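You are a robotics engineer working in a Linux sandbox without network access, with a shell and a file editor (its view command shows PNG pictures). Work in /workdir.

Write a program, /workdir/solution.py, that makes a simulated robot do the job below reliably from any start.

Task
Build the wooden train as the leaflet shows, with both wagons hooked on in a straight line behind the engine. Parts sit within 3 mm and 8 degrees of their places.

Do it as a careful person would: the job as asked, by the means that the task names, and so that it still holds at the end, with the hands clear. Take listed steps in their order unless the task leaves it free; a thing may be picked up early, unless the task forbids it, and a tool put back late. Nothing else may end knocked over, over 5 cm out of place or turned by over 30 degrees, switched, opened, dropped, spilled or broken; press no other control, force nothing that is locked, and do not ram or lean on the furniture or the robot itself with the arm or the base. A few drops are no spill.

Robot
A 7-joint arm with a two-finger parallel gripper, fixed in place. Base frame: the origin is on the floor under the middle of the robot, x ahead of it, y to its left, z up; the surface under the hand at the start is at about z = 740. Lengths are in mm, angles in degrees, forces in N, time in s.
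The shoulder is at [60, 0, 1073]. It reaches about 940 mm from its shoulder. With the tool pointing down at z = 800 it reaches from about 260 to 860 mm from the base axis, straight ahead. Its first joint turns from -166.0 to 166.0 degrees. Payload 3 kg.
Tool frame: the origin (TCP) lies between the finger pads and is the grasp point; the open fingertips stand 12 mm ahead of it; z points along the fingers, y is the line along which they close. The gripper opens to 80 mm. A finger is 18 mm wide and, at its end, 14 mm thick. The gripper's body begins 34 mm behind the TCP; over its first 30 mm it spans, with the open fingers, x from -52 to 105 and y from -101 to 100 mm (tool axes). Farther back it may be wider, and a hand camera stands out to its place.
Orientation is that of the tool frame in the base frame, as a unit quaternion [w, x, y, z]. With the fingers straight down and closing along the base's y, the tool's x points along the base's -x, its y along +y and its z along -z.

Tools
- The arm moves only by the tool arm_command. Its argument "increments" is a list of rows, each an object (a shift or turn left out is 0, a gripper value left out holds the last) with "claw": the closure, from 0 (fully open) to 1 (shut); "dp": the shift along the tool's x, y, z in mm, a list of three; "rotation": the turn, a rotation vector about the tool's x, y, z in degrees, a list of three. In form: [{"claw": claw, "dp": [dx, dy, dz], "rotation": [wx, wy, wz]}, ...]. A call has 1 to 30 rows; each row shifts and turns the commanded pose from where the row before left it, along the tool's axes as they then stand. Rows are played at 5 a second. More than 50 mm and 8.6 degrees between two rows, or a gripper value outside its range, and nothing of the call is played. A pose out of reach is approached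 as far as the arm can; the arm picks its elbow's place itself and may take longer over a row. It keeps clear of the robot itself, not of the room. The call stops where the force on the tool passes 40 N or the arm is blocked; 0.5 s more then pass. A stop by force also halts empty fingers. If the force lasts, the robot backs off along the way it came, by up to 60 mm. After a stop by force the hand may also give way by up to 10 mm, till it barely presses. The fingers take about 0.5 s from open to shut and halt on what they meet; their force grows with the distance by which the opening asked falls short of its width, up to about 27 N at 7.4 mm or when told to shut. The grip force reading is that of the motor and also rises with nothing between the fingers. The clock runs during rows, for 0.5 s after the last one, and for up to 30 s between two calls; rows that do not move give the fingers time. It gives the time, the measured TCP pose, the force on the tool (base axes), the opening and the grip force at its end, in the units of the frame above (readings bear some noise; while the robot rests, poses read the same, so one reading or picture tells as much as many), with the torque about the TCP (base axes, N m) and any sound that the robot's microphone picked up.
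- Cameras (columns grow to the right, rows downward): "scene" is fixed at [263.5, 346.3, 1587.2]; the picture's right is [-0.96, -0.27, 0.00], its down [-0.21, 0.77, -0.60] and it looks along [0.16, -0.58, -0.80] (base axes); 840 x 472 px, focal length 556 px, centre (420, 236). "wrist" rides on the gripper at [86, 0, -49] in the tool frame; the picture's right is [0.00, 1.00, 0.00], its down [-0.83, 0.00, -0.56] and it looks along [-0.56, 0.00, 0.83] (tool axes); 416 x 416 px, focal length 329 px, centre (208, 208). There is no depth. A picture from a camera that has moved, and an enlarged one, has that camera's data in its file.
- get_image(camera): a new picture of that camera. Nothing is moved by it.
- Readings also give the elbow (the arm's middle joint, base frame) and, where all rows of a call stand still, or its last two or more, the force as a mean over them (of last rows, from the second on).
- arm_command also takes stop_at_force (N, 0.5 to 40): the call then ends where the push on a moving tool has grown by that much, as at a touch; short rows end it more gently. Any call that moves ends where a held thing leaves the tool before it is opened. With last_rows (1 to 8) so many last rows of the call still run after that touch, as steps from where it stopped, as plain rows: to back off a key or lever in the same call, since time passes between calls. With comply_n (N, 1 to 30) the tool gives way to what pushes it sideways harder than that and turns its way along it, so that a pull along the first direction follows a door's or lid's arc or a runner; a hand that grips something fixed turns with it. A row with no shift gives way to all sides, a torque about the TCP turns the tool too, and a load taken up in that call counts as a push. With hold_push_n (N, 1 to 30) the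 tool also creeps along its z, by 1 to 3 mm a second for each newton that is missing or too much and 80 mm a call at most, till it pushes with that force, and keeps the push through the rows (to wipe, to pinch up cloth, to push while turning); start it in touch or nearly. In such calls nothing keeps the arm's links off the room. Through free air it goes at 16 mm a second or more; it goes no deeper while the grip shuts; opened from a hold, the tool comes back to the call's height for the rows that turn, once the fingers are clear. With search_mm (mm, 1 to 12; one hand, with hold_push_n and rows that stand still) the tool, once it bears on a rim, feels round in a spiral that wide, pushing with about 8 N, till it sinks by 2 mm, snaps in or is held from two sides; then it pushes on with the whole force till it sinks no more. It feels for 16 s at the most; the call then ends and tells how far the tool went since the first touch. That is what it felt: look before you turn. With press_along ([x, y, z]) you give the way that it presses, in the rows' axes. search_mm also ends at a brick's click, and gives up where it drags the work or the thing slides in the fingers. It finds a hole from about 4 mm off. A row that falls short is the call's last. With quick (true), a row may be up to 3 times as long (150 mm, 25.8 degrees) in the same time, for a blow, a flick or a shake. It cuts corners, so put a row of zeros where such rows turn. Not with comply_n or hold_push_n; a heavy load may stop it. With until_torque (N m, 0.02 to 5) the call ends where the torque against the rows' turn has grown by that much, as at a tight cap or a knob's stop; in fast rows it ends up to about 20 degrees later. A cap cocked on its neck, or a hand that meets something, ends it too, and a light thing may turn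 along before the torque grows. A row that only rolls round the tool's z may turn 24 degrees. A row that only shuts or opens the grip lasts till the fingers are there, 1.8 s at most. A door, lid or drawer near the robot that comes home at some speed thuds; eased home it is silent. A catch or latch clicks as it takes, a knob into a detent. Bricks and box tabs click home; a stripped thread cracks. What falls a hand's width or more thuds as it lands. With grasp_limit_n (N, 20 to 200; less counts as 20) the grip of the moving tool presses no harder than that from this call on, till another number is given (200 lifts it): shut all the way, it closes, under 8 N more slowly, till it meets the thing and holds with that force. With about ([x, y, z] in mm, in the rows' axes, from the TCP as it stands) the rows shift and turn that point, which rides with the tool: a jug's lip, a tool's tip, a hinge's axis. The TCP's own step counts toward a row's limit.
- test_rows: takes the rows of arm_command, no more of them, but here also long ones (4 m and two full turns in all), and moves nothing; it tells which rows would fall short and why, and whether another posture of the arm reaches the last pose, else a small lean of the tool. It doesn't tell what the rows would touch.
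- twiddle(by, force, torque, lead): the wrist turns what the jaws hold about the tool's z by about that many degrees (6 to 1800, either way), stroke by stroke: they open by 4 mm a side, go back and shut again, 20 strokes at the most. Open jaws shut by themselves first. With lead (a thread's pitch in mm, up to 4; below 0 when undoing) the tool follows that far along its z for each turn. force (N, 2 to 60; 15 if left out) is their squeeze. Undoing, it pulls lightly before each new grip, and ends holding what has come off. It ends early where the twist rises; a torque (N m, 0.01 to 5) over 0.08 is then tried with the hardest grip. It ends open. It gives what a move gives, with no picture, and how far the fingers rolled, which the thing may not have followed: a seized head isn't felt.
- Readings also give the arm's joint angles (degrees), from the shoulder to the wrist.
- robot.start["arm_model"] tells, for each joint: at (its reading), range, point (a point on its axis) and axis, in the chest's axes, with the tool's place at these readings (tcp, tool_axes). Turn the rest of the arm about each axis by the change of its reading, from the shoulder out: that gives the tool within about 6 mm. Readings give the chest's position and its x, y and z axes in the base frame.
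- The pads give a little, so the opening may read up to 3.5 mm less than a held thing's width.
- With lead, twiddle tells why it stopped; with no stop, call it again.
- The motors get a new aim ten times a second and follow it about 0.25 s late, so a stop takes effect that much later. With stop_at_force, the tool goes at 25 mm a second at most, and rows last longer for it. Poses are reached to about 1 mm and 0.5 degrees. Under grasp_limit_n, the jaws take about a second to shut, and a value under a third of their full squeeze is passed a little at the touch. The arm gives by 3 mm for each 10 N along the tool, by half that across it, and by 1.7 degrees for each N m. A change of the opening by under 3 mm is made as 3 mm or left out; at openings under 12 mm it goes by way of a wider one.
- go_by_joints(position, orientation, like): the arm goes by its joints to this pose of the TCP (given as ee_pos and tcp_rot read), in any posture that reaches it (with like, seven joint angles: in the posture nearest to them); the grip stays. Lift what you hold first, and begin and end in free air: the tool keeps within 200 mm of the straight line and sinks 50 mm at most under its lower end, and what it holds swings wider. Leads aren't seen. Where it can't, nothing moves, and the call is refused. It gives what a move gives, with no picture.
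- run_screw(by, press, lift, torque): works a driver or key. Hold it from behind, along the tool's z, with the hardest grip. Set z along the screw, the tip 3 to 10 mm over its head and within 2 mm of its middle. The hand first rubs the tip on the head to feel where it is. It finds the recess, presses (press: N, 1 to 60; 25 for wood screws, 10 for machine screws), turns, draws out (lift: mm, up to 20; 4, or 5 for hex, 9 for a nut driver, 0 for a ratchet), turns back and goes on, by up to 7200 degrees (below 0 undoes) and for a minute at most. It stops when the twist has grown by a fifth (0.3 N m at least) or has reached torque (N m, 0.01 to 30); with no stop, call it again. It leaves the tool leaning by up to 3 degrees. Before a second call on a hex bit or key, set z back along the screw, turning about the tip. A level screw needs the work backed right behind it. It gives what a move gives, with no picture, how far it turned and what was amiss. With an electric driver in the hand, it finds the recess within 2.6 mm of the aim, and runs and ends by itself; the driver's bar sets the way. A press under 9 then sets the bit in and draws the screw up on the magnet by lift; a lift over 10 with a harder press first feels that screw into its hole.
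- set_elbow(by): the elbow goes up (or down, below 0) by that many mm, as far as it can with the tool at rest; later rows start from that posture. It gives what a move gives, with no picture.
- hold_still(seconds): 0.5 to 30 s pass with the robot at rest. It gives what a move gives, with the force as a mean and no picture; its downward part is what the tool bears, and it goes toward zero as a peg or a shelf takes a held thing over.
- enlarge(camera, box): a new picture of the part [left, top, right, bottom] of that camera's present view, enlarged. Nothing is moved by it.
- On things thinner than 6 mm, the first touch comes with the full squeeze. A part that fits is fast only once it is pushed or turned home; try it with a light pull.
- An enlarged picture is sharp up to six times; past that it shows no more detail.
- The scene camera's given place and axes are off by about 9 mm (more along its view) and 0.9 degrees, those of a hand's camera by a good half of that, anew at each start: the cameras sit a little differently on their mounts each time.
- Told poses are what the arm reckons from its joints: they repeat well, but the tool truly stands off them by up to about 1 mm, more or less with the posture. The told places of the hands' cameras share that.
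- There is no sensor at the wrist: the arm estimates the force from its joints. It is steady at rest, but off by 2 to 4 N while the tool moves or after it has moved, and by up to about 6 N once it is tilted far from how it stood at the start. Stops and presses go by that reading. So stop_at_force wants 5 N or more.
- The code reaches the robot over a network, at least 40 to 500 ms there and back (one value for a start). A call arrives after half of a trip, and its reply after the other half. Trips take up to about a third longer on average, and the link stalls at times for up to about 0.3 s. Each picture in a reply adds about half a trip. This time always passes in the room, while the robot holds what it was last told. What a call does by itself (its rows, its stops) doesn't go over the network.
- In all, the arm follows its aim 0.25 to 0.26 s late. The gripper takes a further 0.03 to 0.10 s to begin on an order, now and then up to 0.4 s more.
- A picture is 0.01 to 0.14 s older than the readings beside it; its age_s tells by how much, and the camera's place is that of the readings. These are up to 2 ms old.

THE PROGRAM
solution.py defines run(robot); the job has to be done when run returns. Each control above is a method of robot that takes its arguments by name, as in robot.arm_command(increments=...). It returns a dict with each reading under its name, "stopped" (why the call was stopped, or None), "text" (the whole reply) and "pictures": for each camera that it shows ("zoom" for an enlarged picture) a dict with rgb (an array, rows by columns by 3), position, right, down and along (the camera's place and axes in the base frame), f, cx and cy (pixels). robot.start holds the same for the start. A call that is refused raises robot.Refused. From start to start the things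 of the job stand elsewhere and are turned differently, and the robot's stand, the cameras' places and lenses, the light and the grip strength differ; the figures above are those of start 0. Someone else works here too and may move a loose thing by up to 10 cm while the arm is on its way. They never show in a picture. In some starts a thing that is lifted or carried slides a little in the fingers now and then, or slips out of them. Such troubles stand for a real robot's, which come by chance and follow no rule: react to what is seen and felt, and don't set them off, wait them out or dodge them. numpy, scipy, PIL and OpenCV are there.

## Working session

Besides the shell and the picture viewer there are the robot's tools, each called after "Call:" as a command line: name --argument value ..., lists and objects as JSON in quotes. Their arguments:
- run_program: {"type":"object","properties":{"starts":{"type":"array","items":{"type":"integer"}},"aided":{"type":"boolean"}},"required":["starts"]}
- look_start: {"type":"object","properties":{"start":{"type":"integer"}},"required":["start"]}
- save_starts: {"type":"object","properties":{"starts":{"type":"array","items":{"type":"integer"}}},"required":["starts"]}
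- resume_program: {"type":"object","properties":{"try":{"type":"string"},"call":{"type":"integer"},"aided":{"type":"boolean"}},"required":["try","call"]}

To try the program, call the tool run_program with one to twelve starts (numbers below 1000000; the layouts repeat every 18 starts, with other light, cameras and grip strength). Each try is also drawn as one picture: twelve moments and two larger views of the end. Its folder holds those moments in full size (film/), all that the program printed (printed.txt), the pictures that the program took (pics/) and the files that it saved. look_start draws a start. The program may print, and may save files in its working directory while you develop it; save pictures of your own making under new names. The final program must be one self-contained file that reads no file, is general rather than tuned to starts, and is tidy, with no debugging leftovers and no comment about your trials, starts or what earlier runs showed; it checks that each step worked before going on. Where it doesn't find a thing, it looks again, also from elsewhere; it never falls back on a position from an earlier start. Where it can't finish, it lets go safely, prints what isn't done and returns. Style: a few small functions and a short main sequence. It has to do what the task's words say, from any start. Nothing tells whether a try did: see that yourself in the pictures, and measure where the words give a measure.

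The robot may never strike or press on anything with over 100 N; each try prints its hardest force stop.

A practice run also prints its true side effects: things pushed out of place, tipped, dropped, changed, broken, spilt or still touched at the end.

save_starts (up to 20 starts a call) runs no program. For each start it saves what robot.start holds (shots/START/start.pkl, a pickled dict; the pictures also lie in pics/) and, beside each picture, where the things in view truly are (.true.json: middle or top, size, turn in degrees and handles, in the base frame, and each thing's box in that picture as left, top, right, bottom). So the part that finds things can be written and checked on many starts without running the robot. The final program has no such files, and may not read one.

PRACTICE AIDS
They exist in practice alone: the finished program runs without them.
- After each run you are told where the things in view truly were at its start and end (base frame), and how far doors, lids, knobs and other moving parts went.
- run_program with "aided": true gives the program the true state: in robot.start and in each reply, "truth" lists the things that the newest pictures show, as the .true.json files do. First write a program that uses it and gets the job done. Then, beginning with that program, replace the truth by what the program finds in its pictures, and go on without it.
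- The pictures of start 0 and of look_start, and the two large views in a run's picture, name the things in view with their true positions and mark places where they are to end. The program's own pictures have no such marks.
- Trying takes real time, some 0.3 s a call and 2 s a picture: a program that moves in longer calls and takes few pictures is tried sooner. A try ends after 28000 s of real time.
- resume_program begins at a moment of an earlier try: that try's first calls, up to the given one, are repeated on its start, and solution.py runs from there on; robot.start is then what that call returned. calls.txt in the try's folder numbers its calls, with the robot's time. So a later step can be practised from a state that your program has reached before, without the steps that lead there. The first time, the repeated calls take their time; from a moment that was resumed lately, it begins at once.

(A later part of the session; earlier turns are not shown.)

View /workdir/dev/a.png

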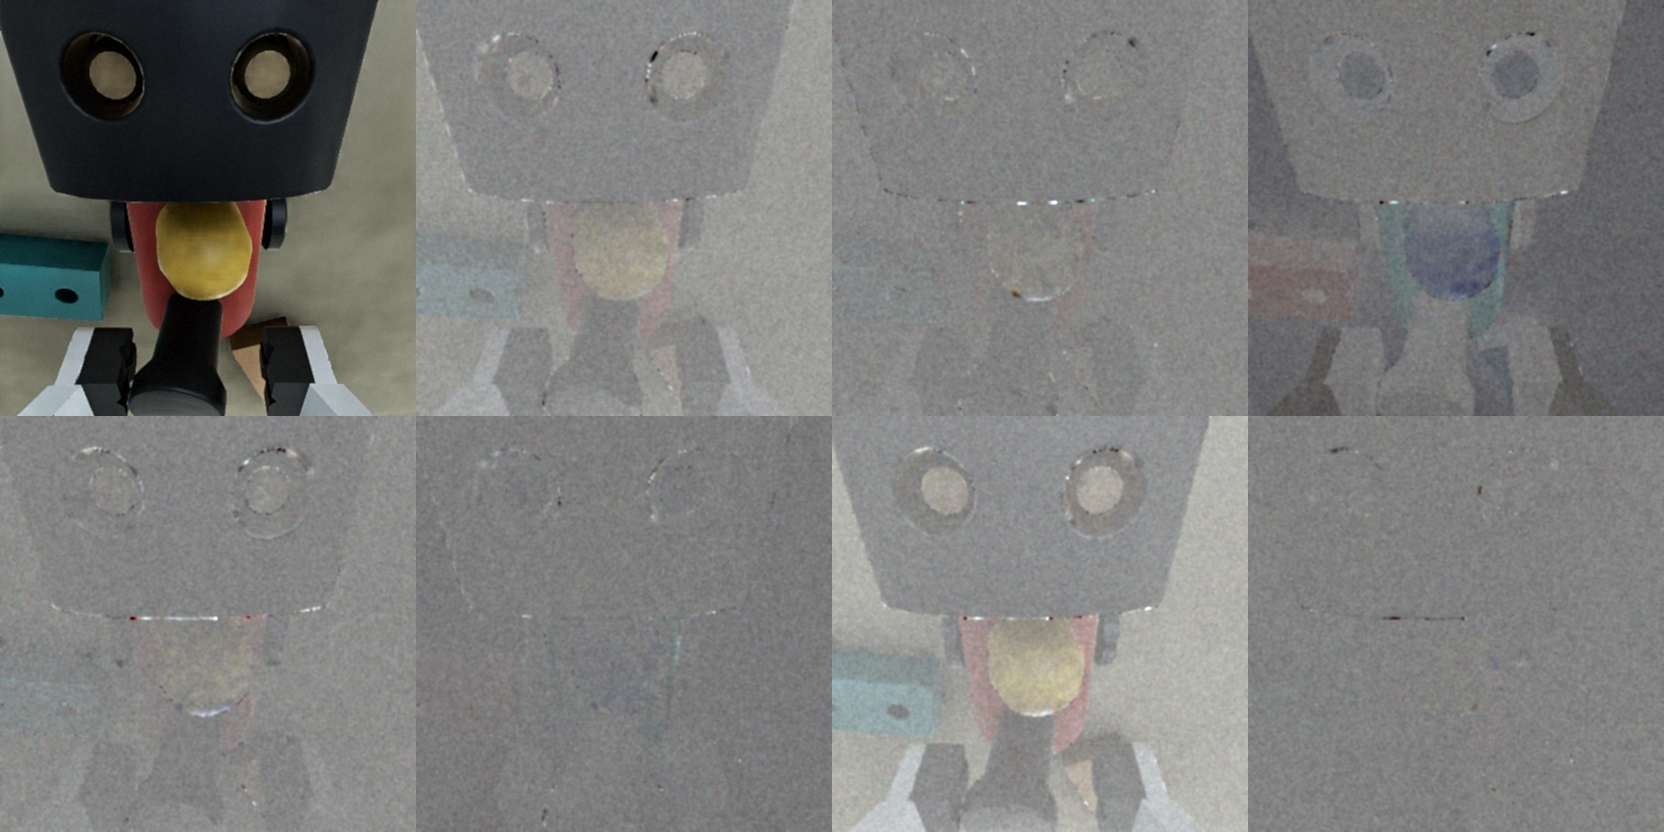

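```bash
cd /workdir && dev/build.sh && wc -l src/*.py && cat src/00_head.py src/10_geometry.py src/20_parts.py src/25_steps.py
```

```text
   26 src/00_head.py
  140 src/10_geometry.py
  147 src/20_parts.py
   21 src/25_steps.py
  220 src/30_vision.py
  168 src/35_find.py
  122 src/40_arm.py
  258 src/50_plan.py
  229 src/60_eyes.py
  117 src/70_job.py
 1448 total
"""Builds the wooden train of the leaflet.

Every part is a small geometric model that is found by its colour and then fitted to the edges
in the wrist camera's pictures. Grasps are planned against those models, the part's seat in the
fingers and its place on the train are measured before each insertion, and each step is looked
at before the next begins. Lengths are in mm, angles in degrees, poses are 4x4 matrices.
"""
from collections import namedtuple
from functools import lru_cache
from itertools import product

import cv2
import numpy as np
from numpy.linalg import inv, norm
from scipy.optimize import least_squares
from scipy.spatial import ConvexHull, cKDTree
from scipy.spatial.transform import Rotation

TABLE = 740.0
SHOULDER = np.array([60.0, 0.0, 1073.0])


class Trouble(Exception):
    """A step that did not work out."""


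# ---------------------------------------------------------------- poses

def pose(position=(0, 0, 0), turn=(0, 0, 0)):
    """A 4x4 pose from a position and a rotation vector in degrees."""
    T = np.eye(4)
    T[:3, :3] = Rotation.from_rotvec(turn, degrees=True).as_matrix()
    T[:3, 3] = position
    return T


def shift(x=0.0, y=0.0, z=0.0):
    return pose((x, y, z))


def spin(x=0.0, y=0.0, z=0.0):
    return pose(turn=(x, y, z))


def apply(T, points):
    return np.asarray(points, float) @ T[:3, :3].T + T[:3, 3]


def twist(T):
    """Position and rotation vector of a pose, as six numbers."""
    return np.r_[T[:3, 3], Rotation.from_matrix(T[:3, :3]).as_rotvec(degrees=True)]


def heading(T):
    return np.degrees(np.arctan2(T[1, 0], T[0, 0]))


def levelled(T):
    """The nearest pose that stands upright on the table."""
    return pose((*T[:2, 3], TABLE), (0, 0, heading(T)))


def differ(a, b):
    """Distance and angle between two poses."""
    step = twist(inv(a) @ b)
    return norm(step[:3]), norm(step[3:])


def wrap(angle):
    return (angle + 180.0) % 360.0 - 180.0


def unit(v):
    return v / np.maximum(norm(v, axis=-1, keepdims=True), 1e-9)


# ---------------------------------------------------------------- shapes

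def circle(radius, x=0.0, y=0.0, z=0.0, n=24):
    a = np.linspace(0, 2 * np.pi, n, endpoint=False)
    return np.c_[x + radius * np.cos(a), y + radius * np.sin(a), np.full(n, float(z))]


def lathe(profile, x=0.0, y=0.0, n=24):
    """Corners of a turned solid whose profile is a list of (radius, height)."""
    return np.vstack([circle(r, x, y, z, n) for r, z in profile])


def box(xs, ys, zs, bevel=0.0):
    corners = np.array(list(product(xs, ys, zs)), float)
    inward = np.sign(corners.mean(0) - corners) * bevel
    return np.vstack([corners + inward * (1 - axis) for axis in np.eye(3)])


class Shape:
    """A union of coloured convex solids, with the rims of its holes."""

    def __init__(self, solids, rims=()):
        self.colours = [colour for colour, _ in solids]
        self.rims = list(rims)
        hulls = [ConvexHull(corners) for _, corners in solids]
        self.corners = [hull.points[hull.vertices] for hull in hulls]
        self.planes = [np.unique(hull.equations.round(5), axis=0).astype(np.float32)
                       for hull in hulls]
        edges = [self._edges(hull) for hull in hulls] + [self._rim(rim) for rim in self.rims]
        self.edge, self.tangent, self.left, self.right = (np.vstack(e) for e in zip(*edges))
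        self.sharp = np.sum(self.left * self.right, 1) < 0.3
        self.sharp |= np.all(self.left == self.right, 1)
        self.skin = self._skin(hulls)
        self.centre = (self.skin.min(0) + self.skin.max(0)) / 2
        self.radius = norm(self.skin - self.centre, axis=1).max()

    @staticmethod
    def _edges(hull):
        """Points along the hull's edges, their directions and the two faces' normals."""
        normals, spacing, rows = hull.equations[:, :3], max(1.5, hull.area ** 0.5 / 100), []
        for i, j in product(range(len(normals)), range(3)):
            k = hull.neighbors[i, j]
            if k > i and normals[i] @ normals[k] < 0.9999:
                a, b = hull.points[np.delete(hull.simplices[i], j)]
                n = int(norm(b - a) / spacing) + 1
                rows += [(a + (b - a) * (s + 0.5) / n, b - a, normals[i], normals[k])
                         for s in range(n)]
        points, along, left, right = np.array(rows).transpose(1, 0, 2)
        return points, unit(along), left, right

    @staticmethod
    def _rim(rim):
        points, facing = rim
        normals = np.tile([0.0, 0.0, facing], (len(points), 1))
        return points, unit(np.roll(points, -1, 0) - np.roll(points, 1, 0)), normals, normals

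    @staticmethod
    def _skin(hulls):
        """An even scatter of points over the surface."""
        points, spacing = [], max(3.0, max(hull.area for hull in hulls) ** 0.5 / 50)
        for hull in hulls:
            for corners in hull.points[hull.simplices]:
                n = int(norm(corners - np.roll(corners, 1, 0), axis=1).max() / spacing) + 1
                i, j = np.triu_indices(n + 1)
                points.append(np.c_[i, j - i, n - j] @ corners / n)
        points = np.vstack(points)
        _, first = np.unique((points / spacing).round(), axis=0, return_index=True)
        return points[first]

    def joined(self, bodies):
        """This shape with other (shape, pose) bodies fixed to it."""
        bodies = [(self, np.eye(4))] + bodies
        return Shape([(colour, apply(T, corners)) for shape, T in bodies
                      for colour, corners in zip(shape.colours, shape.corners)],
                     [(apply(T, rim), facing) for shape, T in bodies for rim, facing in shape.rims])

    def hides(self, points, eye, margin=0.3):
        """Which points (shape's frame) are hidden from the eye by this shape?"""
        hidden = np.zeros(len(points), bool)
        rays = (points - eye).astype(np.float32)
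        for planes, corners in zip(self.planes, self.corners):
            middle = corners.mean(0)
            aside = norm(np.cross(unit(rays), middle - eye), axis=1)
            near = np.flatnonzero(aside < norm(corners - middle, axis=1).max() + abs(margin))
            height = (planes[:, :3] @ eye + planes[:, 3] + margin).astype(np.float32)
            slope = rays[near] @ planes[:, :3].T
            t = -height / np.where(slope == 0, np.float32(1e-9), slope)
            enter = np.where(slope < 0, t, 0).max(1)
            hidden[near] |= enter < np.where(slope >= 0, t, 1).min(1).clip(max=1)
        return hidden


def peg(x, y, foot, top, radius=5.1):
    return 'wood', lathe([(radius, foot), (radius, top - 2.3), (radius - 1.8, top)], x, y, 16)


def chassis(colour, eye):
    """Solids and rims of a vehicle; x points to its rear, z = 0 is the table."""
    solids, rims = [], []
    for x, side in product((-37, 37), (-1, 1)):
        for paint, profile in (('black', [(16.7, 27.2), (16.7, 35.0)]),
                               ('wood', [(5.0, 34.0), (5.0, 35.8)])):
            u, v, w = lathe(profile).T
            solids.append((paint, np.c_[u + x, side * w, v + 16.8]))
    solids += [('wood', box((56, 86.7), (-9.9, 9.9), (12, 18.5), 0.6)), peg(77, 0, 18.5, 36.5, 3.9)]
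    if eye:
        solids.append(('wood', box((-87.8, -56), (-11, 11), (22, 29.2))))
        rims.append((circle(5.1, -77, 0, 29.2), 1))
    return solids + [(colour, box((-57.8, 57.8), (-26, 26), (12, 30), 2.2))], rims


def vehicle(colour, load, sockets=(), eye=True):
    solids, rims = chassis(colour, eye)
    return Shape(solids + load, rims + list(sockets))


def drilled(colour, corners, holes, top, radius=5.6):
    """One solid with upright through holes; top(y) is the height of its upper face."""
    rims = []
    for x, y in holes:
        upper = circle(radius, x, y)
        upper[:, 2] = top(upper[:, 1])
        rims += [(upper, 1), (circle(radius, x, y), -1)]
    return Shape([(colour, corners)], rims)


def block(colour, length, width, height, holes):
    corners = box((-length / 2, length / 2), (-width / 2, width / 2), (0, height))
    return drilled(colour, corners, holes, lambda y: height)


def extrude(ys, zs, length):
    return np.vstack([np.c_[np.full(len(ys), x), ys, zs] for x in (-length / 2, length / 2)])


def boiler():
    a = np.radians(np.linspace(-145, 145, 27))
    return drilled('red', extrude(22 * np.sin(a), 18 + 22 * np.cos(a), 69.6), [(-17, 0), (17, 0)],
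                   lambda y: 18 + np.sqrt(22 ** 2 - y ** 2), 5.4)


def roof():
    def top(y):
        return 14.9 - 4.9 * (y / 26.6) ** 2
    ys = np.linspace(-26.6, 26.6, 9)
    corners = extrude(np.r_[ys, -26.6, 26.6], np.r_[top(ys), 0, 0], 41.6)
    return drilled('black', corners, [(0, -12), (0, 12)], top, 5.7)


def ring(colour):
    corners = lathe([(15.6, 0), (17.1, 1.5), (17.1, 20.5), (15.6, 22)])
    return drilled(colour, corners, [(0, 0)], lambda y: 22, 5.5)


def turned(colour, *profiles, dowel=False):
    foot = [('wood', lathe([(3.8, 0), (5, 1.5), (5, 14)], n=16))] if dowel else []
    return Shape(foot + [(colour, lathe(profile)) for profile in profiles])


def leaflet():
    """The A3 sheet on its stand; x points from the middle of its foot to behind it."""
    return Shape([('white', apply(spin(y=-60), box((0, 297), (-210, 210), (-2, 1))))])


class Kind:
    """What is known of a sort of part.

    turn:  the least turn about its upright axis that leaves it the same (0 if it is round).
    grips: (point, azimuths of the hand, width, cost) for each way to hold it.
    """

    def __init__(self, colour, shape, turn, grips=()):
        self.colour, self.shape, self.turn, self.grips = colour, shape, turn, grips


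ACROSS, ALONG, AROUND = (0, 180), (90, 270), tuple(range(0, 360, 15))
TILTS = (0, 12, -12, 24, -24, 35, -35, 45, -45)


def grips(azimuths, width, heights, x=0.0, cost=0.0):
    """Grips at several heights, the first one preferred."""
    return [((x, 0, z), azimuths, width, cost + 2 * i) for i, z in enumerate(heights)]


def catalogue():
    two, three = [(-18.5, 0), (18.5, 0)], [(-37, 0), (0, 0), (37, 0)]
    long_grips = grips(ACROSS, 40, (16, 20, 25)) + grips(ALONG, 72, (16,), cost=25)
    ring_grips = grips(AROUND, 34, (16, 20, 25))
    engine = vehicle('green', [peg(-36.5, 0, 30, 50.3), peg(-2.5, 0, 30, 50.3),
                               peg(37, -12, 30, 83.2), peg(37, 12, 30, 83.2)], eye=False)
    goods = vehicle('blue', [peg(x, y, 30, 85) for x, y in three])
    milk = vehicle('red', [('red', box((-55.8, 55.8), (-22, 22), (30, 41.8)))],
                   [(circle(13.7, x, y, 41.8, 40), 1) for x, y in three])
    churn = turned('white', [(11.2, 0), (13.1, 1.9), (13.1, 29.8), (7.7, 39)],
                   [(7.7, 39), (7.7, 42.8)], [(10.4, 42.8), (10.4, 46.3), (9.4, 47.3)])
    chimney = turned('black', [(9, 14), (9, 34.2)],
                     [(9, 34.2), (11.9, 39), (11.9, 44.2), (10.9, 45.2)], dowel=True)
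    dome = turned('yellow', [(11.1, 14), (11.1, 24.8), (8.4, 31.2), (4, 34)], dowel=True)
    return {
        'engine': Kind('green', engine, 360, grips(ACROSS, 34, (58, 68), x=37)),
        'goods wagon': Kind('blue', goods, 360, grips(AROUND, 10, (60, 68, 76))),
        'milk wagon': Kind('red', milk, 360, grips(ACROSS, 52, (24, 29))),
        'plank': Kind('green', block('green', 110, 40, 12, three), 180, grips(ACROSS, 40, (14,))),
        'boiler': Kind('red', boiler(), 180,
                       grips(ACROSS, 44, (23, 26)) + grips(ALONG, 70, (26,), cost=25)),
        'orange block': Kind('orange', block('orange', 72, 40, 22, two), 180, long_grips),
        'teal block': Kind('teal', block('teal', 72, 40, 22, two), 180, long_grips),
        'spare plank': Kind('wood', block('wood', 100, 40, 16, [(-28, 0), (28, 0)]), 180),
        'cab': Kind('yellow', block('yellow', 35.6, 49.6, 44, [(0, -12), (0, 12)]), 180,
                    grips(ACROSS, 50, (28, 36)) + grips(ALONG, 36, (28, 36), cost=5)),
        'roof': Kind('black', roof(), 180,
                     grips(ALONG, 42, (14,)) + grips(ACROSS, 54, (14,), cost=3)),
        'white ring': Kind('white', ring('white'), 0, ring_grips),
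        'yellow ring': Kind('yellow', ring('yellow'), 0, ring_grips),
        'churn': Kind('white', churn, 0, grips(AROUND, 26, (27, 32))),
        'chimney': Kind('black', chimney, 0, grips(AROUND, 24, (37,))),
        'dome': Kind('yellow', dome, 0, grips(AROUND, 22, (26,))),
        'lamp': Kind('orange', turned('orange', [(9.5, 0), (9.5, 32.4), (7.9, 34)]), 0,
                     grips(AROUND, 19, (25, 30, 34))),
    }


def hand_boxes(opening):
    """The hand as boxes (low corner, high corner) in the tool frame; the fingers come first."""
    boxes = []
    for side in (-1, 1):
        boxes.append([(-9, 9), side * (opening / 2 + np.array([0, 14])), (-12, 12)])
        boxes.append([(-10.5, 10.5), side * (opening / 2 + np.array([6, 27])), (-34, -10)])
    boxes += [[(-22, 22), (-101, 101), (-58, -34)], [(-32, 32), (-104, 104), (-150, -58)],
              [(-53, -25), (-21, 21), (-90, -43)], [(70, 113), (-15, 15), (-80, -38)],
              [(25, 80), (-8, 8), (-105, -60)], [(-55, 55), (-55, 55), (-260, -105)]]
    return np.sort(np.array(boxes, float), axis=2).transpose(0, 2, 1)


@lru_cache(maxsize=None)
def fingers(opening):
    return Shape([('black', box(*corners.T)) for corners in hand_boxes(opening)[:4]])


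# The leaflet's steps: part, the vehicle that takes it, its seat there, and how far it slides on.
STEPS = (
    ('boiler', 'engine', (-19.5, 0, 30), 20.3),
    ('cab', 'engine', (37, 0, 30), 53.2),
    ('roof', 'engine', (37, 0, 74), 9.2),
    ('dome', 'engine', (-2.5, 0, 56), 14),
    ('chimney', 'engine', (-36.5, 0, 56), 14),
    ('goods wagon', 'engine', (154, 0, 0), 14.5),
    ('orange block', 'goods wagon', (-18.5, 0, 30), 55),
    ('white ring', 'goods wagon', (37, 0, 30), 55),
    ('yellow ring', 'goods wagon', (-37, 0, 52), 33),
    ('teal block', 'goods wagon', (18.5, 0, 52), 33),
    ('plank', 'goods wagon', (0, 0, 74), 11),
    ('milk wagon', 'goods wagon', (154, 0, 0), 14.5),
    ('churn', 'milk wagon', (-37, 0, 30), 12),
    ('churn', 'milk wagon', (0, 0, 30), 12),
    ('churn', 'milk wagon', (37, 0, 30), 12),
    ('lamp', 'milk wagon', (77, 0, 18.5), 18),
)
```

```bash
cd /workdir && cat src/30_vision.py src/35_find.py src/40_arm.py
```

```text
# ---------------------------------------------------------------- pictures

COLOURS = ('table', 'red', 'orange', 'wood', 'yellow', 'green', 'teal', 'blue', 'white', 'black')
UNKNOWN = 255


def ramp(x, zero, one):
    return np.clip((x - zero) / (one - zero), 0, 1)


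def tones(rgb):
    """Two logarithmic colour differences and the brightness of each pixel."""
    logs = np.log(cv2.GaussianBlur(np.asarray(rgb, np.float32), (0, 0), 1.0) + 8)
    r, g, b = cv2.split(logs)
    return cv2.merge([r - (g + b) / 2, 0.866 * (g - b), logs.max(2)])


def commonest_tint(pictures):
    """The colour that fills most of these pictures: that of the table."""
    tints = np.vstack([tones(p['rgb'])[::4, ::4, :2].reshape(-1, 2) for p in pictures])
    counts, xs, ys = np.histogram2d(*tints.T, bins=150, range=[(-1.5, 1.5)] * 2)
    i, j = np.unravel_index(cv2.GaussianBlur(counts, (0, 0), 2).argmax(), counts.shape)
    return np.array([xs[i], ys[j]]) + 0.01


def table_tone(tone, tint):
    """The table's tone all over a picture, carried on smoothly behind the things on it."""
    small = tone[4::8, 4::8]
    smooth = norm(small - cv2.blur(tone, (9, 9))[4::8, 4::8], axis=2) < 0.04

    def likeness(reference, *widths):
        return smooth * np.exp(-np.sum(((small - reference) / widths) ** 2, 2) / 2) + 1e-12

    mean = np.r_[tint, 0]
    for widths in ((0.03, 0.03, 99), (0.03, 0.03, 0.5), (0.03, 0.03, 0.3)):
        mean = np.average(small.reshape(-1, 3), 0, likeness(mean, *widths).ravel())
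    field, gate = mean, likeness(mean, 0.04, 0.04, 0.3) > 0.1
    for _ in range(2):
        weight = gate * likeness(field, 0.04, 0.04, 0.25)
        mixed = cv2.GaussianBlur(np.dstack([small * weight[..., None], weight]), (0, 0), 5)
        field = (mixed[..., :3] + 0.05 * mean) / (mixed[..., 3:] + 0.05)
    return cv2.resize(field.astype(np.float32), tone.shape[1::-1])


def colour_maps(rgb, tint):
    """For each of COLOURS, how well each pixel matches it (0 to 1)."""
    tone = tones(rgb)
    x, y, level = cv2.split(tone - table_tone(tone, tint))
    strength, hue = cv2.cartToPolar(x, y, angleInDegrees=True)
    bluish = -0.7 * (x + y)

    def band(low, high, least, soft=8):
        off = np.abs(wrap(hue - (low + high) / 2)) - (high - low) / 2
        return ramp(off, soft, 0) * ramp(strength, 0.6 * least, least)

    pale = ramp(strength, 0.55, 0.4)
    white = np.maximum(ramp(bluish, 0.04, 0.09) * ramp(level, -0.6, -0.35), ramp(level, 0.15, 0.3))
    dark = np.maximum(ramp(level, -0.6, -0.9), ramp(bluish, 0.03, 0.08) * ramp(level, -0.2, -0.45))
    maps = {'table': ramp(strength, 0.12, 0.06) * ramp(np.abs(level + 0.3), 0.7, 0.5),
            'red': band(-20, 10, 0.45), 'orange': band(16, 34, 0.45), 'wood': band(20, 50, 0.17),
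            'yellow': band(42, 70, 0.35, 6), 'green': band(135, 176, 0.25),
            'teal': band(182, 203, 0.4), 'blue': band(203, 235, 0.6),
            'white': white * pale * ramp(bluish, -0.08, -0.02), 'black': dark * pale}
    return np.stack([maps[colour] for colour in COLOURS]).astype(np.float32)


class View:
    """A picture with its camera; `cover` lists (shape, pose) of the hand's things in view."""

    def __init__(self, picture, correction=np.eye(4), cover=(), tint=None):
        axes = np.c_[picture['right'], picture['down'], picture['along']]
        self.told = pose(picture['position'], Rotation.from_matrix(axes).as_rotvec(degrees=True))
        self.pose = self.told @ correction
        self.f = picture['f']
        self.centre = np.array([picture['cx'], picture['cy']]) - 0.5
        self.image = cv2.GaussianBlur(np.asarray(picture['rgb'], np.float32), (0, 0), 0.7)
        self.size = np.array(self.image.shape[1::-1])
        self.cover = list(cover)
        self.colours = None if tint is None else colour_maps(picture['rgb'], tint)

    @property
    def eye(self):
        return self.pose[:3, 3]

    def project(self, points):
        local = (points - self.eye) @ self.pose[:3, :3]
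        return self.centre + self.f * local[..., :2] / np.maximum(local[..., 2:], 1e-3)

    def inside(self, pixels, margin=3):
        return np.all((pixels >= margin) & (pixels <= self.size - 1 - margin), axis=-1)

    def ground(self, pixels, z=TABLE):
        """Where the rays of these pixels meet the level plane at height z."""
        flat = (np.asarray(pixels, float) - self.centre) / self.f
        rays = np.concatenate([flat, np.ones_like(flat[..., :1])], -1) @ self.pose[:3, :3].T
        return self.eye + rays * (z - self.eye[2]) / np.minimum(rays[..., 2:], -1e-3)

    def scale(self, point):
        """Pixels to the millimetre at a point."""
        return self.f / max((point - self.eye) @ self.pose[:3, 2], 1.0)

    def outline(self, corners):
        """The polygon that a convex solid covers in the picture."""
        depth = (corners - self.eye) @ self.pose[:3, 2] - 20
        if depth.min() < 0:
            ahead, behind = np.meshgrid(np.flatnonzero(depth > 0), np.flatnonzero(depth <= 0))
            a, b = corners[ahead.ravel()], corners[behind.ravel()]
            share = (depth[ahead] / (depth[ahead] - depth[behind])).reshape(-1, 1)
            corners = np.vstack([corners[depth > 0], a + (b - a) * share])
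        if len(corners) < 3:
            return None
        return cv2.convexHull(self.project(corners).astype(np.float32))[:, 0]

    def paint(self, bodies, size=None, origin=(0, 0), zoom=1.0):
        """A picture of colour numbers (0 where nothing is) of (shape, pose) bodies."""
        canvas = np.zeros(tuple(self.size[::-1] if size is None else size), np.uint8)
        for shape, T in bodies:
            patches = [(COLOURS.index(c), v) for c, v in zip(shape.colours, shape.corners)]
            patches += [(UNKNOWN, rim) for rim, facing in shape.rims
                        if facing * T[:3, 2] @ (self.eye - apply(T, rim[0])) > 0]
            for number, corners in patches:
                polygon = self.outline(apply(T, corners))
                if polygon is not None:
                    polygon = ((polygon - origin + 0.5) * zoom - 0.5) * 8
                    cv2.fillConvexPoly(canvas, polygon.round().astype(np.int32), number, shift=3)
        return canvas

    def steps(self, pixels, normals, reach):
        """Offset and strength of the best colour step along each normal, within reach."""
        s = np.arange(-np.ceil(reach) - 1, np.ceil(reach) + 1.1, 0.5)
        line = pixels[:, None] + normals[:, None] * s[:, None]
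        aside = normals[:, None, ::-1] * (1, -1)
        profile = sum(cv2.remap(self.image, (line + k * aside).astype(np.float32), None,
                                cv2.INTER_LINEAR, borderMode=cv2.BORDER_REPLICATE)
                      for k in (-1, 0, 1)) / 3
        change = profile[:, 2:] - profile[:, :-2]
        grey = change.mean(2)
        step = np.sqrt(grey ** 2 + 3 * np.sum((change - grey[..., None]) ** 2, 2))
        step /= profile[:, 1:-1].mean(2) + 50
        before, at, after, s = step[:, :-2], step[:, 1:-1], step[:, 2:], s[2:-2]
        merit = (at >= before) * (at >= after) * np.minimum(at, 0.2) * np.exp(-(s / reach) ** 2)
        best = np.arange(len(pixels)), merit.argmax(1)
        bend = np.minimum(before[best] - 2 * at[best] + after[best], -1e-6)
        offset = s[best[1]] + 0.25 * np.clip((before[best] - after[best]) / bend, -1, 1)
        return offset, ramp(at[best], 0.02, 0.07) * (merit[best] > 0)


# ---------------------------------------------------------------- fitting models to edges

def visible_edges(shape, T, view, blockers):
    """Numbers of the shape's edge points that show in the view, and their share of all."""
    eye = apply(inv(T), view.eye)
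    sight = unit(eye - shape.edge)
    left, right = np.sum(sight * shape.left, 1), np.sum(sight * shape.right, 1)
    chosen = np.flatnonzero((left * right < 0) | (shape.sharp & (left > 0.1) & (right > 0.1)))
    chosen = chosen[~shape.hides(shape.edge[chosen], eye)]
    count = max(len(chosen), 1)
    chosen = chosen[view.inside(view.project(apply(T, shape.edge[chosen])))]
    for margin, bodies in ((-1.0, view.cover), (0.3, blockers)):
        for other, where in bodies:
            local = inv(where)
            points, eye = apply(local @ T, shape.edge[chosen]), apply(local, view.eye)
            aside = norm(np.cross(unit(points - eye), other.centre - eye), axis=1)
            if np.any(aside < other.radius):
                chosen = chosen[~other.hides(points, eye, margin)]
    return chosen, len(chosen) / count


def match_edges(shape, T, view, chosen, reach):
    """For edge points: their places, offsets to the picture's edges (px), weights, and how
    the offsets change per mm of the points' movement."""
    points = apply(T, shape.edge[chosen])
    pixels = view.project(points)
    along = unit(view.project(points + 0.1 * shape.tangent[chosen] @ T[:3, :3].T) - pixels)
    normals = along[:, ::-1] * (-1, 1)
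    offset, strength = view.steps(pixels, normals, reach)
    slope = np.stack([np.sum((view.project(points + 0.01 * axis) - pixels) * normals, 1) * 100
                      for axis in np.eye(3)], 1)
    return points, offset, strength, slope


def motion_rows(points, slope, frame):
    """How the offsets change with a shift and turn about the axes of a frame."""
    local = slope @ frame[:3, :3]
    return np.c_[local, np.radians(np.cross(apply(inv(frame), points), local))]


def fit(shape, T, views, blockers, spread, axes=np.eye(4), reaches=(4, 2.5, 1.5, 1, 0.7)):
    """Move a pose to where the shape's edges meet those of the pictures.

    spread is how far it may be off along and about the given axes. Returns the pose, the share
    of its visible edges that were found in the last view, and the share of edges that is visible.
    """
    frame = axes.copy()
    frame[:3, 3] = apply(T, shape.centre)
    prior, change, start = np.diag(1 / np.square(spread)), np.zeros(6), inv(frame) @ T
    seen_at, support, share = None, 0.0, 0.0
    for reach in reaches:
        if seen_at is None or norm(change - seen_at) > 1.5:
            seen_at = change.copy()
            sights = [(view, *visible_edges(shape, T, view, blockers)) for view in views]
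            sights = [sight for sight in sights if len(sight[1]) >= 12]
            if not sights:
                return T, 0.0, 0.0
            share = max(sight[2] for sight in sights)
        normal, right = prior.copy(), -prior @ change
        moved = frame @ pose(change[:3], change[3:])
        for view, chosen, _ in sights:
            pixels = max(2.0, reach * view.scale(frame[:3, 3]))
            points, offset, strength, slope = match_edges(shape, T, view, chosen, pixels)
            rows = motion_rows(points, slope, moved)
            weight = strength / (1 + (2.5 * offset / pixels) ** 2) ** 2
            normal += rows.T @ (rows * weight[:, None])
            right += rows.T @ (weight * offset)
            support = np.mean((strength > 0.3) & (np.abs(offset) < 0.6 * pixels))
        change = change + np.linalg.solve(normal, right)
        T = frame @ pose(change[:3], change[3:]) @ start
    return T, support, share


# ---------------------------------------------------------------- finding things by colour

def open_pixels(view, blockers):
    """Where neither the hand nor one of the blockers is in the picture."""
    hidden = cv2.dilate(view.paint(view.cover), np.ones((7, 7))) | view.paint(blockers)
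    return cv2.dilate(hidden, np.ones((3, 3))) == 0


def window(view, shape, T, spare):
    """Corner and size of a square of the picture round a thing, with `spare` mm to each side."""
    middle = apply(T, shape.centre)
    half = int(min(1.2 * (shape.radius + spare) * view.scale(middle), view.size.max())) + 4
    return view.project(middle).round().astype(int) - half, 2 * half


def crop(image, corner, size):
    """A square of an image, zero where it lies outside."""
    return cv2.warpAffine(image.astype(np.float32), np.float32(np.c_[np.eye(2), -corner]), (size, size))


def overlap(colour, shape, T, view, free):
    """How well a thing's outline and colours match the picture, and how much of it shows."""
    corner, size = window(view, shape, T, 5)
    if np.any(corner > view.size) or np.any(corner + size < 0):
        return 0.0, 0.0
    painted, free = view.paint([(shape, T)], (size, size), corner), crop(free, corner, size) > 0
    own = crop(view.colours[COLOURS.index(colour)], corner, size)
    depth = cv2.distanceTransform(np.uint8(painted == 0), cv2.DIST_L2, 3)
    halo = (depth > 2) & (depth < 3 + 0.3 * np.count_nonzero(painted) ** 0.5) & free
    hits, area = 0.0, 0
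    for number in np.setdiff1d(painted, (0, UNKNOWN)):
        patch = (painted == number) & free
        hits += crop(view.colours[number], corner, size)[patch].sum()
        area += patch.sum()
    shows = np.count_nonzero(painted[free]) / max(np.count_nonzero(painted), 1)
    return hits / max(area + own[halo].sum(), 1), shows


def guesses(thing, rest, view, free):
    """Rough poses of a thing on the blobs of its colour; `rest` is the way it lies."""
    own = view.colours[COLOURS.index(thing.kind.colour)] * free
    solid = cv2.morphologyEx(np.uint8(own > 0.5), cv2.MORPH_OPEN, np.ones((4, 4)))
    _, _, stats, middles = cv2.connectedComponentsWithStats(solid)
    centre, number = apply(rest, thing.shape.centre), COLOURS.index(thing.kind.colour)
    turn = thing.kind.turn if rest[2, 2] > 0.9 else 360
    for area, middle in zip(stats[1:, cv2.CC_STAT_AREA], middles[1:]):
        foot = view.ground(middle, TABLE + centre[2]) - (0, 0, centre[2])
        poses = [pose(foot, (0, 0, yaw)) @ shift(*-centre[:2]) @ rest
                 for yaw in range(0, max(turn, 1), 4 if thing.shape.radius > 50 else 10)]
        corner, size = window(view, thing.shape, poses[0], 0)
        expected = np.sum(view.paint([(thing.shape, poses[0])], (size, size), corner) == number)
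        if not 0.2 * expected < area < 4 * expected or polar(foot)[1] > 1100:
            continue
        slack, zoom, found = size // 4, min(1, 120 / size), []
        numbers = [COLOURS.index(colour) for colour in set(thing.shape.colours)]
        maps = [crop((2 * view.colours[n] - 1) * free, corner - slack, size + 2 * slack) for n in numbers]
        patch = cv2.resize(np.dstack(maps), None, fx=zoom, fy=zoom, interpolation=cv2.INTER_AREA)
        for T in poses:
            painted = view.paint([(thing.shape, T)], (round(size * zoom),) * 2, corner, zoom)
            template = np.float32(painted[..., None] == numbers)
            _, merit, _, at = cv2.minMaxLoc(cv2.matchTemplate(patch, template, cv2.TM_CCORR))
            there = view.ground(middle + np.array(at) / zoom - slack, TABLE + centre[2]) - foot
            found.append((merit / zoom ** 2, shift(*there[:2]) @ T))
        best = int(np.argmax([merit for merit, _ in found]))
        for i in (best, best - len(found) // 2) if turn == 360 else (best,):
            if found[i][0] > 0.25 * expected:
                yield found[i][1]


def likeness(colour, shape, T, views, frees, blockers):
    """How well edges and colours agree with a pose (0 to 1), and how many views' worth show it."""
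    total, shown = 0.0, 1e-6
    for view, free in zip(views, frees):
        if overlap(colour, shape, T, view, free)[1] > 0.3:
            near, support, _ = fit(shape, T, [view], blockers, flat(2, 1), reaches=(4, 2.5, 1.2))
            match, shows = overlap(colour, shape, near, view, free)
            total, shown = total + shows ** 2 * (match + support) / 2, shown + shows ** 2
    return total / shown, shown


def flat(slide, turn):
    """The spread of a thing that rests on the table."""
    return slide, slide, 0.01, 0.01, 0.01, turn


def find(thing, views, blockers, rests=(np.eye(4),)):
    """Poses at which a thing shows in the views, with their likeness, the best first."""
    frees, found = [open_pixels(view, blockers) for view in views], []
    for rest, (view, free) in product(rests, zip(views, frees)):
        for T in guesses(thing, rest, view, free):
            if any(score > 0.75 and norm(twist(inv(T) @ other)) < 20 for score, other in found):
                continue
            T, support, _ = fit(thing.shape, T, [view], blockers, flat(5, 6), reaches=(7, 5, 4, 3, 2))
            if support > 0.5 and overlap(thing.kind.colour, thing.shape, T, view, free)[0] > 0.4:
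                score, shown = likeness(thing.kind.colour, thing.shape, T, views, frees, blockers)
                found.append((score * min(1, 0.5 + shown), T))
    return sorted(found, key=lambda entry: -entry[0])


def find_leaflet(shape, views):
    """The pose at which the sheet's foot and sides best part white from other colours."""
    inner = [(15, y) for y in np.linspace(-190, 190, 11)]
    outer = [(-15, y) for _, y in inner]
    for side, up in product((-1, 1), (30, 70, 110, 150, 190)):
        inner, outer = inner + [(up, side * 197)], outer + [(up, side * 225)]
    probes = apply(spin(y=-60), np.c_[inner + outer, np.zeros(2 * len(inner))]).clip(min=(-99, -999, 0))
    whites = [np.where(open_pixels(view, []), cv2.blur(view.colours[COLOURS.index('white')], (9, 9)), np.nan)
              for view in views]
    middle = np.median([polar(view.eye)[0] for view in views])
    grid = np.array(list(product(np.arange(-50, 51, 2.5) + middle, range(450, 950, 20), range(-60, 61, 5))))
    for _ in range(2):
        places = SHOULDER[0] + grid[:, 1] * np.exp(1j * np.radians(grid[:, 0]))
        turned = places[:, None] + np.exp(1j * np.radians(grid[:, :1] + grid[:, 2:])) * (probes[:, :2] @ (1, 1j))
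        points = np.dstack([turned.real, turned.imag, np.broadcast_to(TABLE + probes[:, 2], turned.shape)])
        merit = 0
        for view, white in zip(views, whites):
            pixels = view.project(points).astype(np.float32)
            seen = cv2.remap(white.astype(np.float32), pixels, None, cv2.INTER_NEAREST, borderValue=np.nan)
            merit += np.nansum(seen[:, :len(inner)] - seen[:, len(inner):] - 0.3, 1)
        best = merit.argmax()
        T = pose((places[best].real, places[best].imag, TABLE), (0, 0, grid[best, 0] + grid[best, 2]))
        grid = grid[best] + np.array(list(product(np.linspace(-1, 1, 9), repeat=3))) * (2.5, 20, 5)
    return fit(shape, T, views, [], flat(10, 3), reaches=(12, 8, 5, 4))[:2]


# ---------------------------------------------------------------- the camera's place on the hand

def reconcile(shape, poses, views):
    """The correction of the told camera pose under which a thing's poses in several views agree.

    Returns the common pose, the correction, and the greatest disagreement left, in pixels.
    """
    marks = shape.skin[::50]
    seen = [view.project(apply(T, marks)) for T, view in zip(poses, views)]

    def unpack(x):
        return levelled(poses[0]) @ pose((*x[:2], 0), (0, 0, x[2])), pose(x[3:6], x[6:])

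    def misses(x):
        T, correction = unpack(x)
        for view in views:
            view.pose = view.told @ correction
        return np.ravel([view.project(apply(T, marks)) - at for view, at in zip(views, seen)])

    result = least_squares(lambda x: np.r_[misses(x), x[3:] * (1, 1, 1, 5, 5, 5)], np.zeros(9),
                           loss='soft_l1')
    return (*unpack(result.x), np.sqrt(np.mean(misses(result.x).reshape(len(views), -1) ** 2, 1)).max())


def calibrate(shape, T, correction, views, blockers):
    """Fit a thing's pose on the table and the camera's correction to the edges in all views."""
    for reach in (5, 4, 3, 2, 1.5, 1, 0.7, 0.7):
        normal, right = np.diag(1 / np.square(flat(5, 5) + (5, 5, 5, 1, 1, 1))), np.zeros(12)
        for view in views:
            chosen, _ = visible_edges(shape, T, view, blockers)
            pixels = max(2.0, reach * view.scale(T[:3, 3]))
            points, offset, strength, slope = match_edges(shape, T, view, chosen, pixels)
            rows = np.c_[motion_rows(points, slope, T), -motion_rows(points, slope, view.pose)]
            weight = strength / (1 + (2.5 * offset / pixels) ** 2) ** 2
            normal += rows.T @ (rows * weight[:, None])
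            right += rows.T @ (weight * offset)
        change = np.linalg.solve(normal, right)
        T, correction = T @ pose(change[:3], change[3:6]), correction @ pose(change[6:9], change[9:])
        for view in views:
            view.pose = view.told @ correction
    return T, correction


# ---------------------------------------------------------------- the arm

def polar(point):
    """Azimuth and distance of a point about the arm's first joint."""
    x, y = point[:2] - SHOULDER[:2]
    return np.degrees(np.arctan2(y, x)), np.hypot(x, y)


def hand_pose(azimuth, radius, z, roll=0.0, lean_out=0.0, lean_aside=0.0):
    """A tool pose in polar terms. At roll 0 the camera is on the side of the base."""
    return (shift(*SHOULDER[:2]) @ spin(z=azimuth) @ pose((radius, 0, z), (lean_aside, -lean_out, 0))
            @ spin(z=roll) @ spin(y=180))


def hand_terms(T):
    """The inverse of hand_pose."""
    azimuth, radius = polar(T[:3, 3])
    local = spin(z=-azimuth) @ T @ spin(y=180)
    axis = np.cross((0, 0, 1), local[:3, 2])
    lean = unit(axis) * np.degrees(np.arctan2(norm(axis), local[2, 2]))
    roll = wrap(heading(spin(*-lean) @ local) - 45) + 45
    return np.array([azimuth, radius, T[2, 3], roll, -lean[1], lean[0]])


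def posture(T):
    """Joint angles with the elbow on top, and the distance from shoulder to wrist."""
    x, y, z = T[:3, :3].T
    flange = T[:3, 3] - 207 * z - SHOULDER
    forearm, upper, lower = unit(flange), 326.6, 392.8
    for _ in range(5):
        link = -unit(forearm - (forearm @ z) * z)
        wrist = flange + 88 * link
        span = norm(wrist)
        rise = np.arcsin(wrist[2] / span)
        beta, gamma = (np.arccos(np.clip((a * a + span ** 2 - b * b) / (2 * a * span), -1, 1))
                       for a, b in ((upper, lower), (lower, upper)))
        pitch = rise - gamma - np.radians(12.1)
        forearm = np.r_[np.cos(pitch) * unit(wrist[:2]), np.sin(pitch)]
    joints = np.degrees([np.arctan2(wrist[1], wrist[0]), -rise - beta, 0, beta + gamma, 0,
                         np.arccos(forearm @ z), -np.arctan2(link @ y, link @ x)])
    joints += (0, 75.4, 0, 26.7, 0, 0, 0)
    joints[6] = wrap(joints[6] + 45) - 45
    return joints, span


def strain(T):
    """0 for an easy pose, rising toward the arm's limits, infinite beyond them."""
    joints, span = posture(T)
    if span > 712 or joints[3] > 169 or joints[5] < 8 or not -195 < joints[6] < 105:
        return np.inf
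    return max(0, span - 685) + max(0, joints[3] - 160) + max(0, abs(joints[6] + 45) - 120) / 5


def paced(route, length, angle, speed):
    """Poses of route(0..1), one a row, with a soft start and end; speed is in mm a row."""
    rows = max(length / speed, angle / min(7.5, speed / 3), 1)
    ramp_rows = int(min(2, rows / 2))
    steps = np.r_[np.arange(1, ramp_rows + 1), np.full(int(np.ceil(rows)) - ramp_rows, ramp_rows + 1),
                  np.arange(ramp_rows, 0, -1)]
    return [route(s) for s in np.cumsum(steps) / steps.sum()]


def line(a, b, speed=40):
    step = twist(inv(a) @ b)
    return paced(lambda s: a @ pose(s * step[:3], s * step[3:]), norm(step[:3]), norm(step[3:]), speed)


def arc(a, b, speed=40):
    """Like line, but round the base, so that the wrist's roll stays within its range."""
    start, step = hand_terms(a), hand_terms(b) - hand_terms(a)
    length = norm([np.radians(step[0]) * max(start[1], start[1] + step[1]), step[1], step[2]])
    angle = norm([abs(step[0] + step[3]) + 0.3 * abs(step[0]), *step[4:]])
    return paced(lambda s: hand_pose(*(start + s * step)), length, 1.1 * angle, speed)


class Arm:
    """The robot's controls, in terms of tool poses; `aim` is the commanded pose."""

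    def __init__(self, robot):
        self.robot, self.opening, self.adrift = robot, 80.0, False
        self.read(robot.start)
        self.aim = self.tool

    def read(self, reply):
        w, x, y, z = reply['tcp_rot']
        self.tool = pose(reply['ee_pos'], Rotation.from_quat([x, y, z, w]).as_rotvec(degrees=True))
        self.reply, self.width = reply, reply['grip_width']
        return reply.get('stopped')

    def follow(self, poses, rest=0, **options):
        """Play the poses; returns why the arm stopped early, if it did."""
        pairs = list(zip([self.aim] + poses, poses))
        steps = [twist(inv(a) @ b) for a, b in pairs]
        rows = [{'dp': s[:3].tolist(), 'rotation': s[3:].tolist()} for s in steps] + [{}] * rest
        self.aim = poses[-1]
        for chunk in np.array_split(rows, -(-len(rows) // 30)):
            stopped = self.read(self.robot.arm_command(increments=list(chunk), **options))
            if stopped:
                way = [T for a, b in pairs for T in line(a, b, 0.3)]
                self.aim, self.adrift = min(way, key=lambda T: sum(differ(T, self.tool))), True
                return stopped
        return None

    def move(self, T, speed=40, rest=0, **options):
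        return self.follow(line(self.aim, T, speed), rest, **options)

    def jump(self, T):
        """Go to a pose in free air by the joints, ending with the elbow on top."""
        x, y, z, w = Rotation.from_matrix(T[:3, :3]).as_quat().tolist()
        stopped = self.read(self.robot.go_by_joints(
            position=T[:3, 3].tolist(), orientation=[w, x, y, z], like=posture(T)[0].tolist()))
        self.aim, self.adrift = self.tool if stopped else T, bool(stopped)
        return stopped

    def jaws(self, opening):
        self.opening = float(np.clip(opening, 0, 80))
        self.read(self.robot.arm_command(increments=[{'claw': 1 - self.opening / 80}]))

    def picture(self):
        return self.robot.get_image(camera='wrist')['pictures']['wrist']
```

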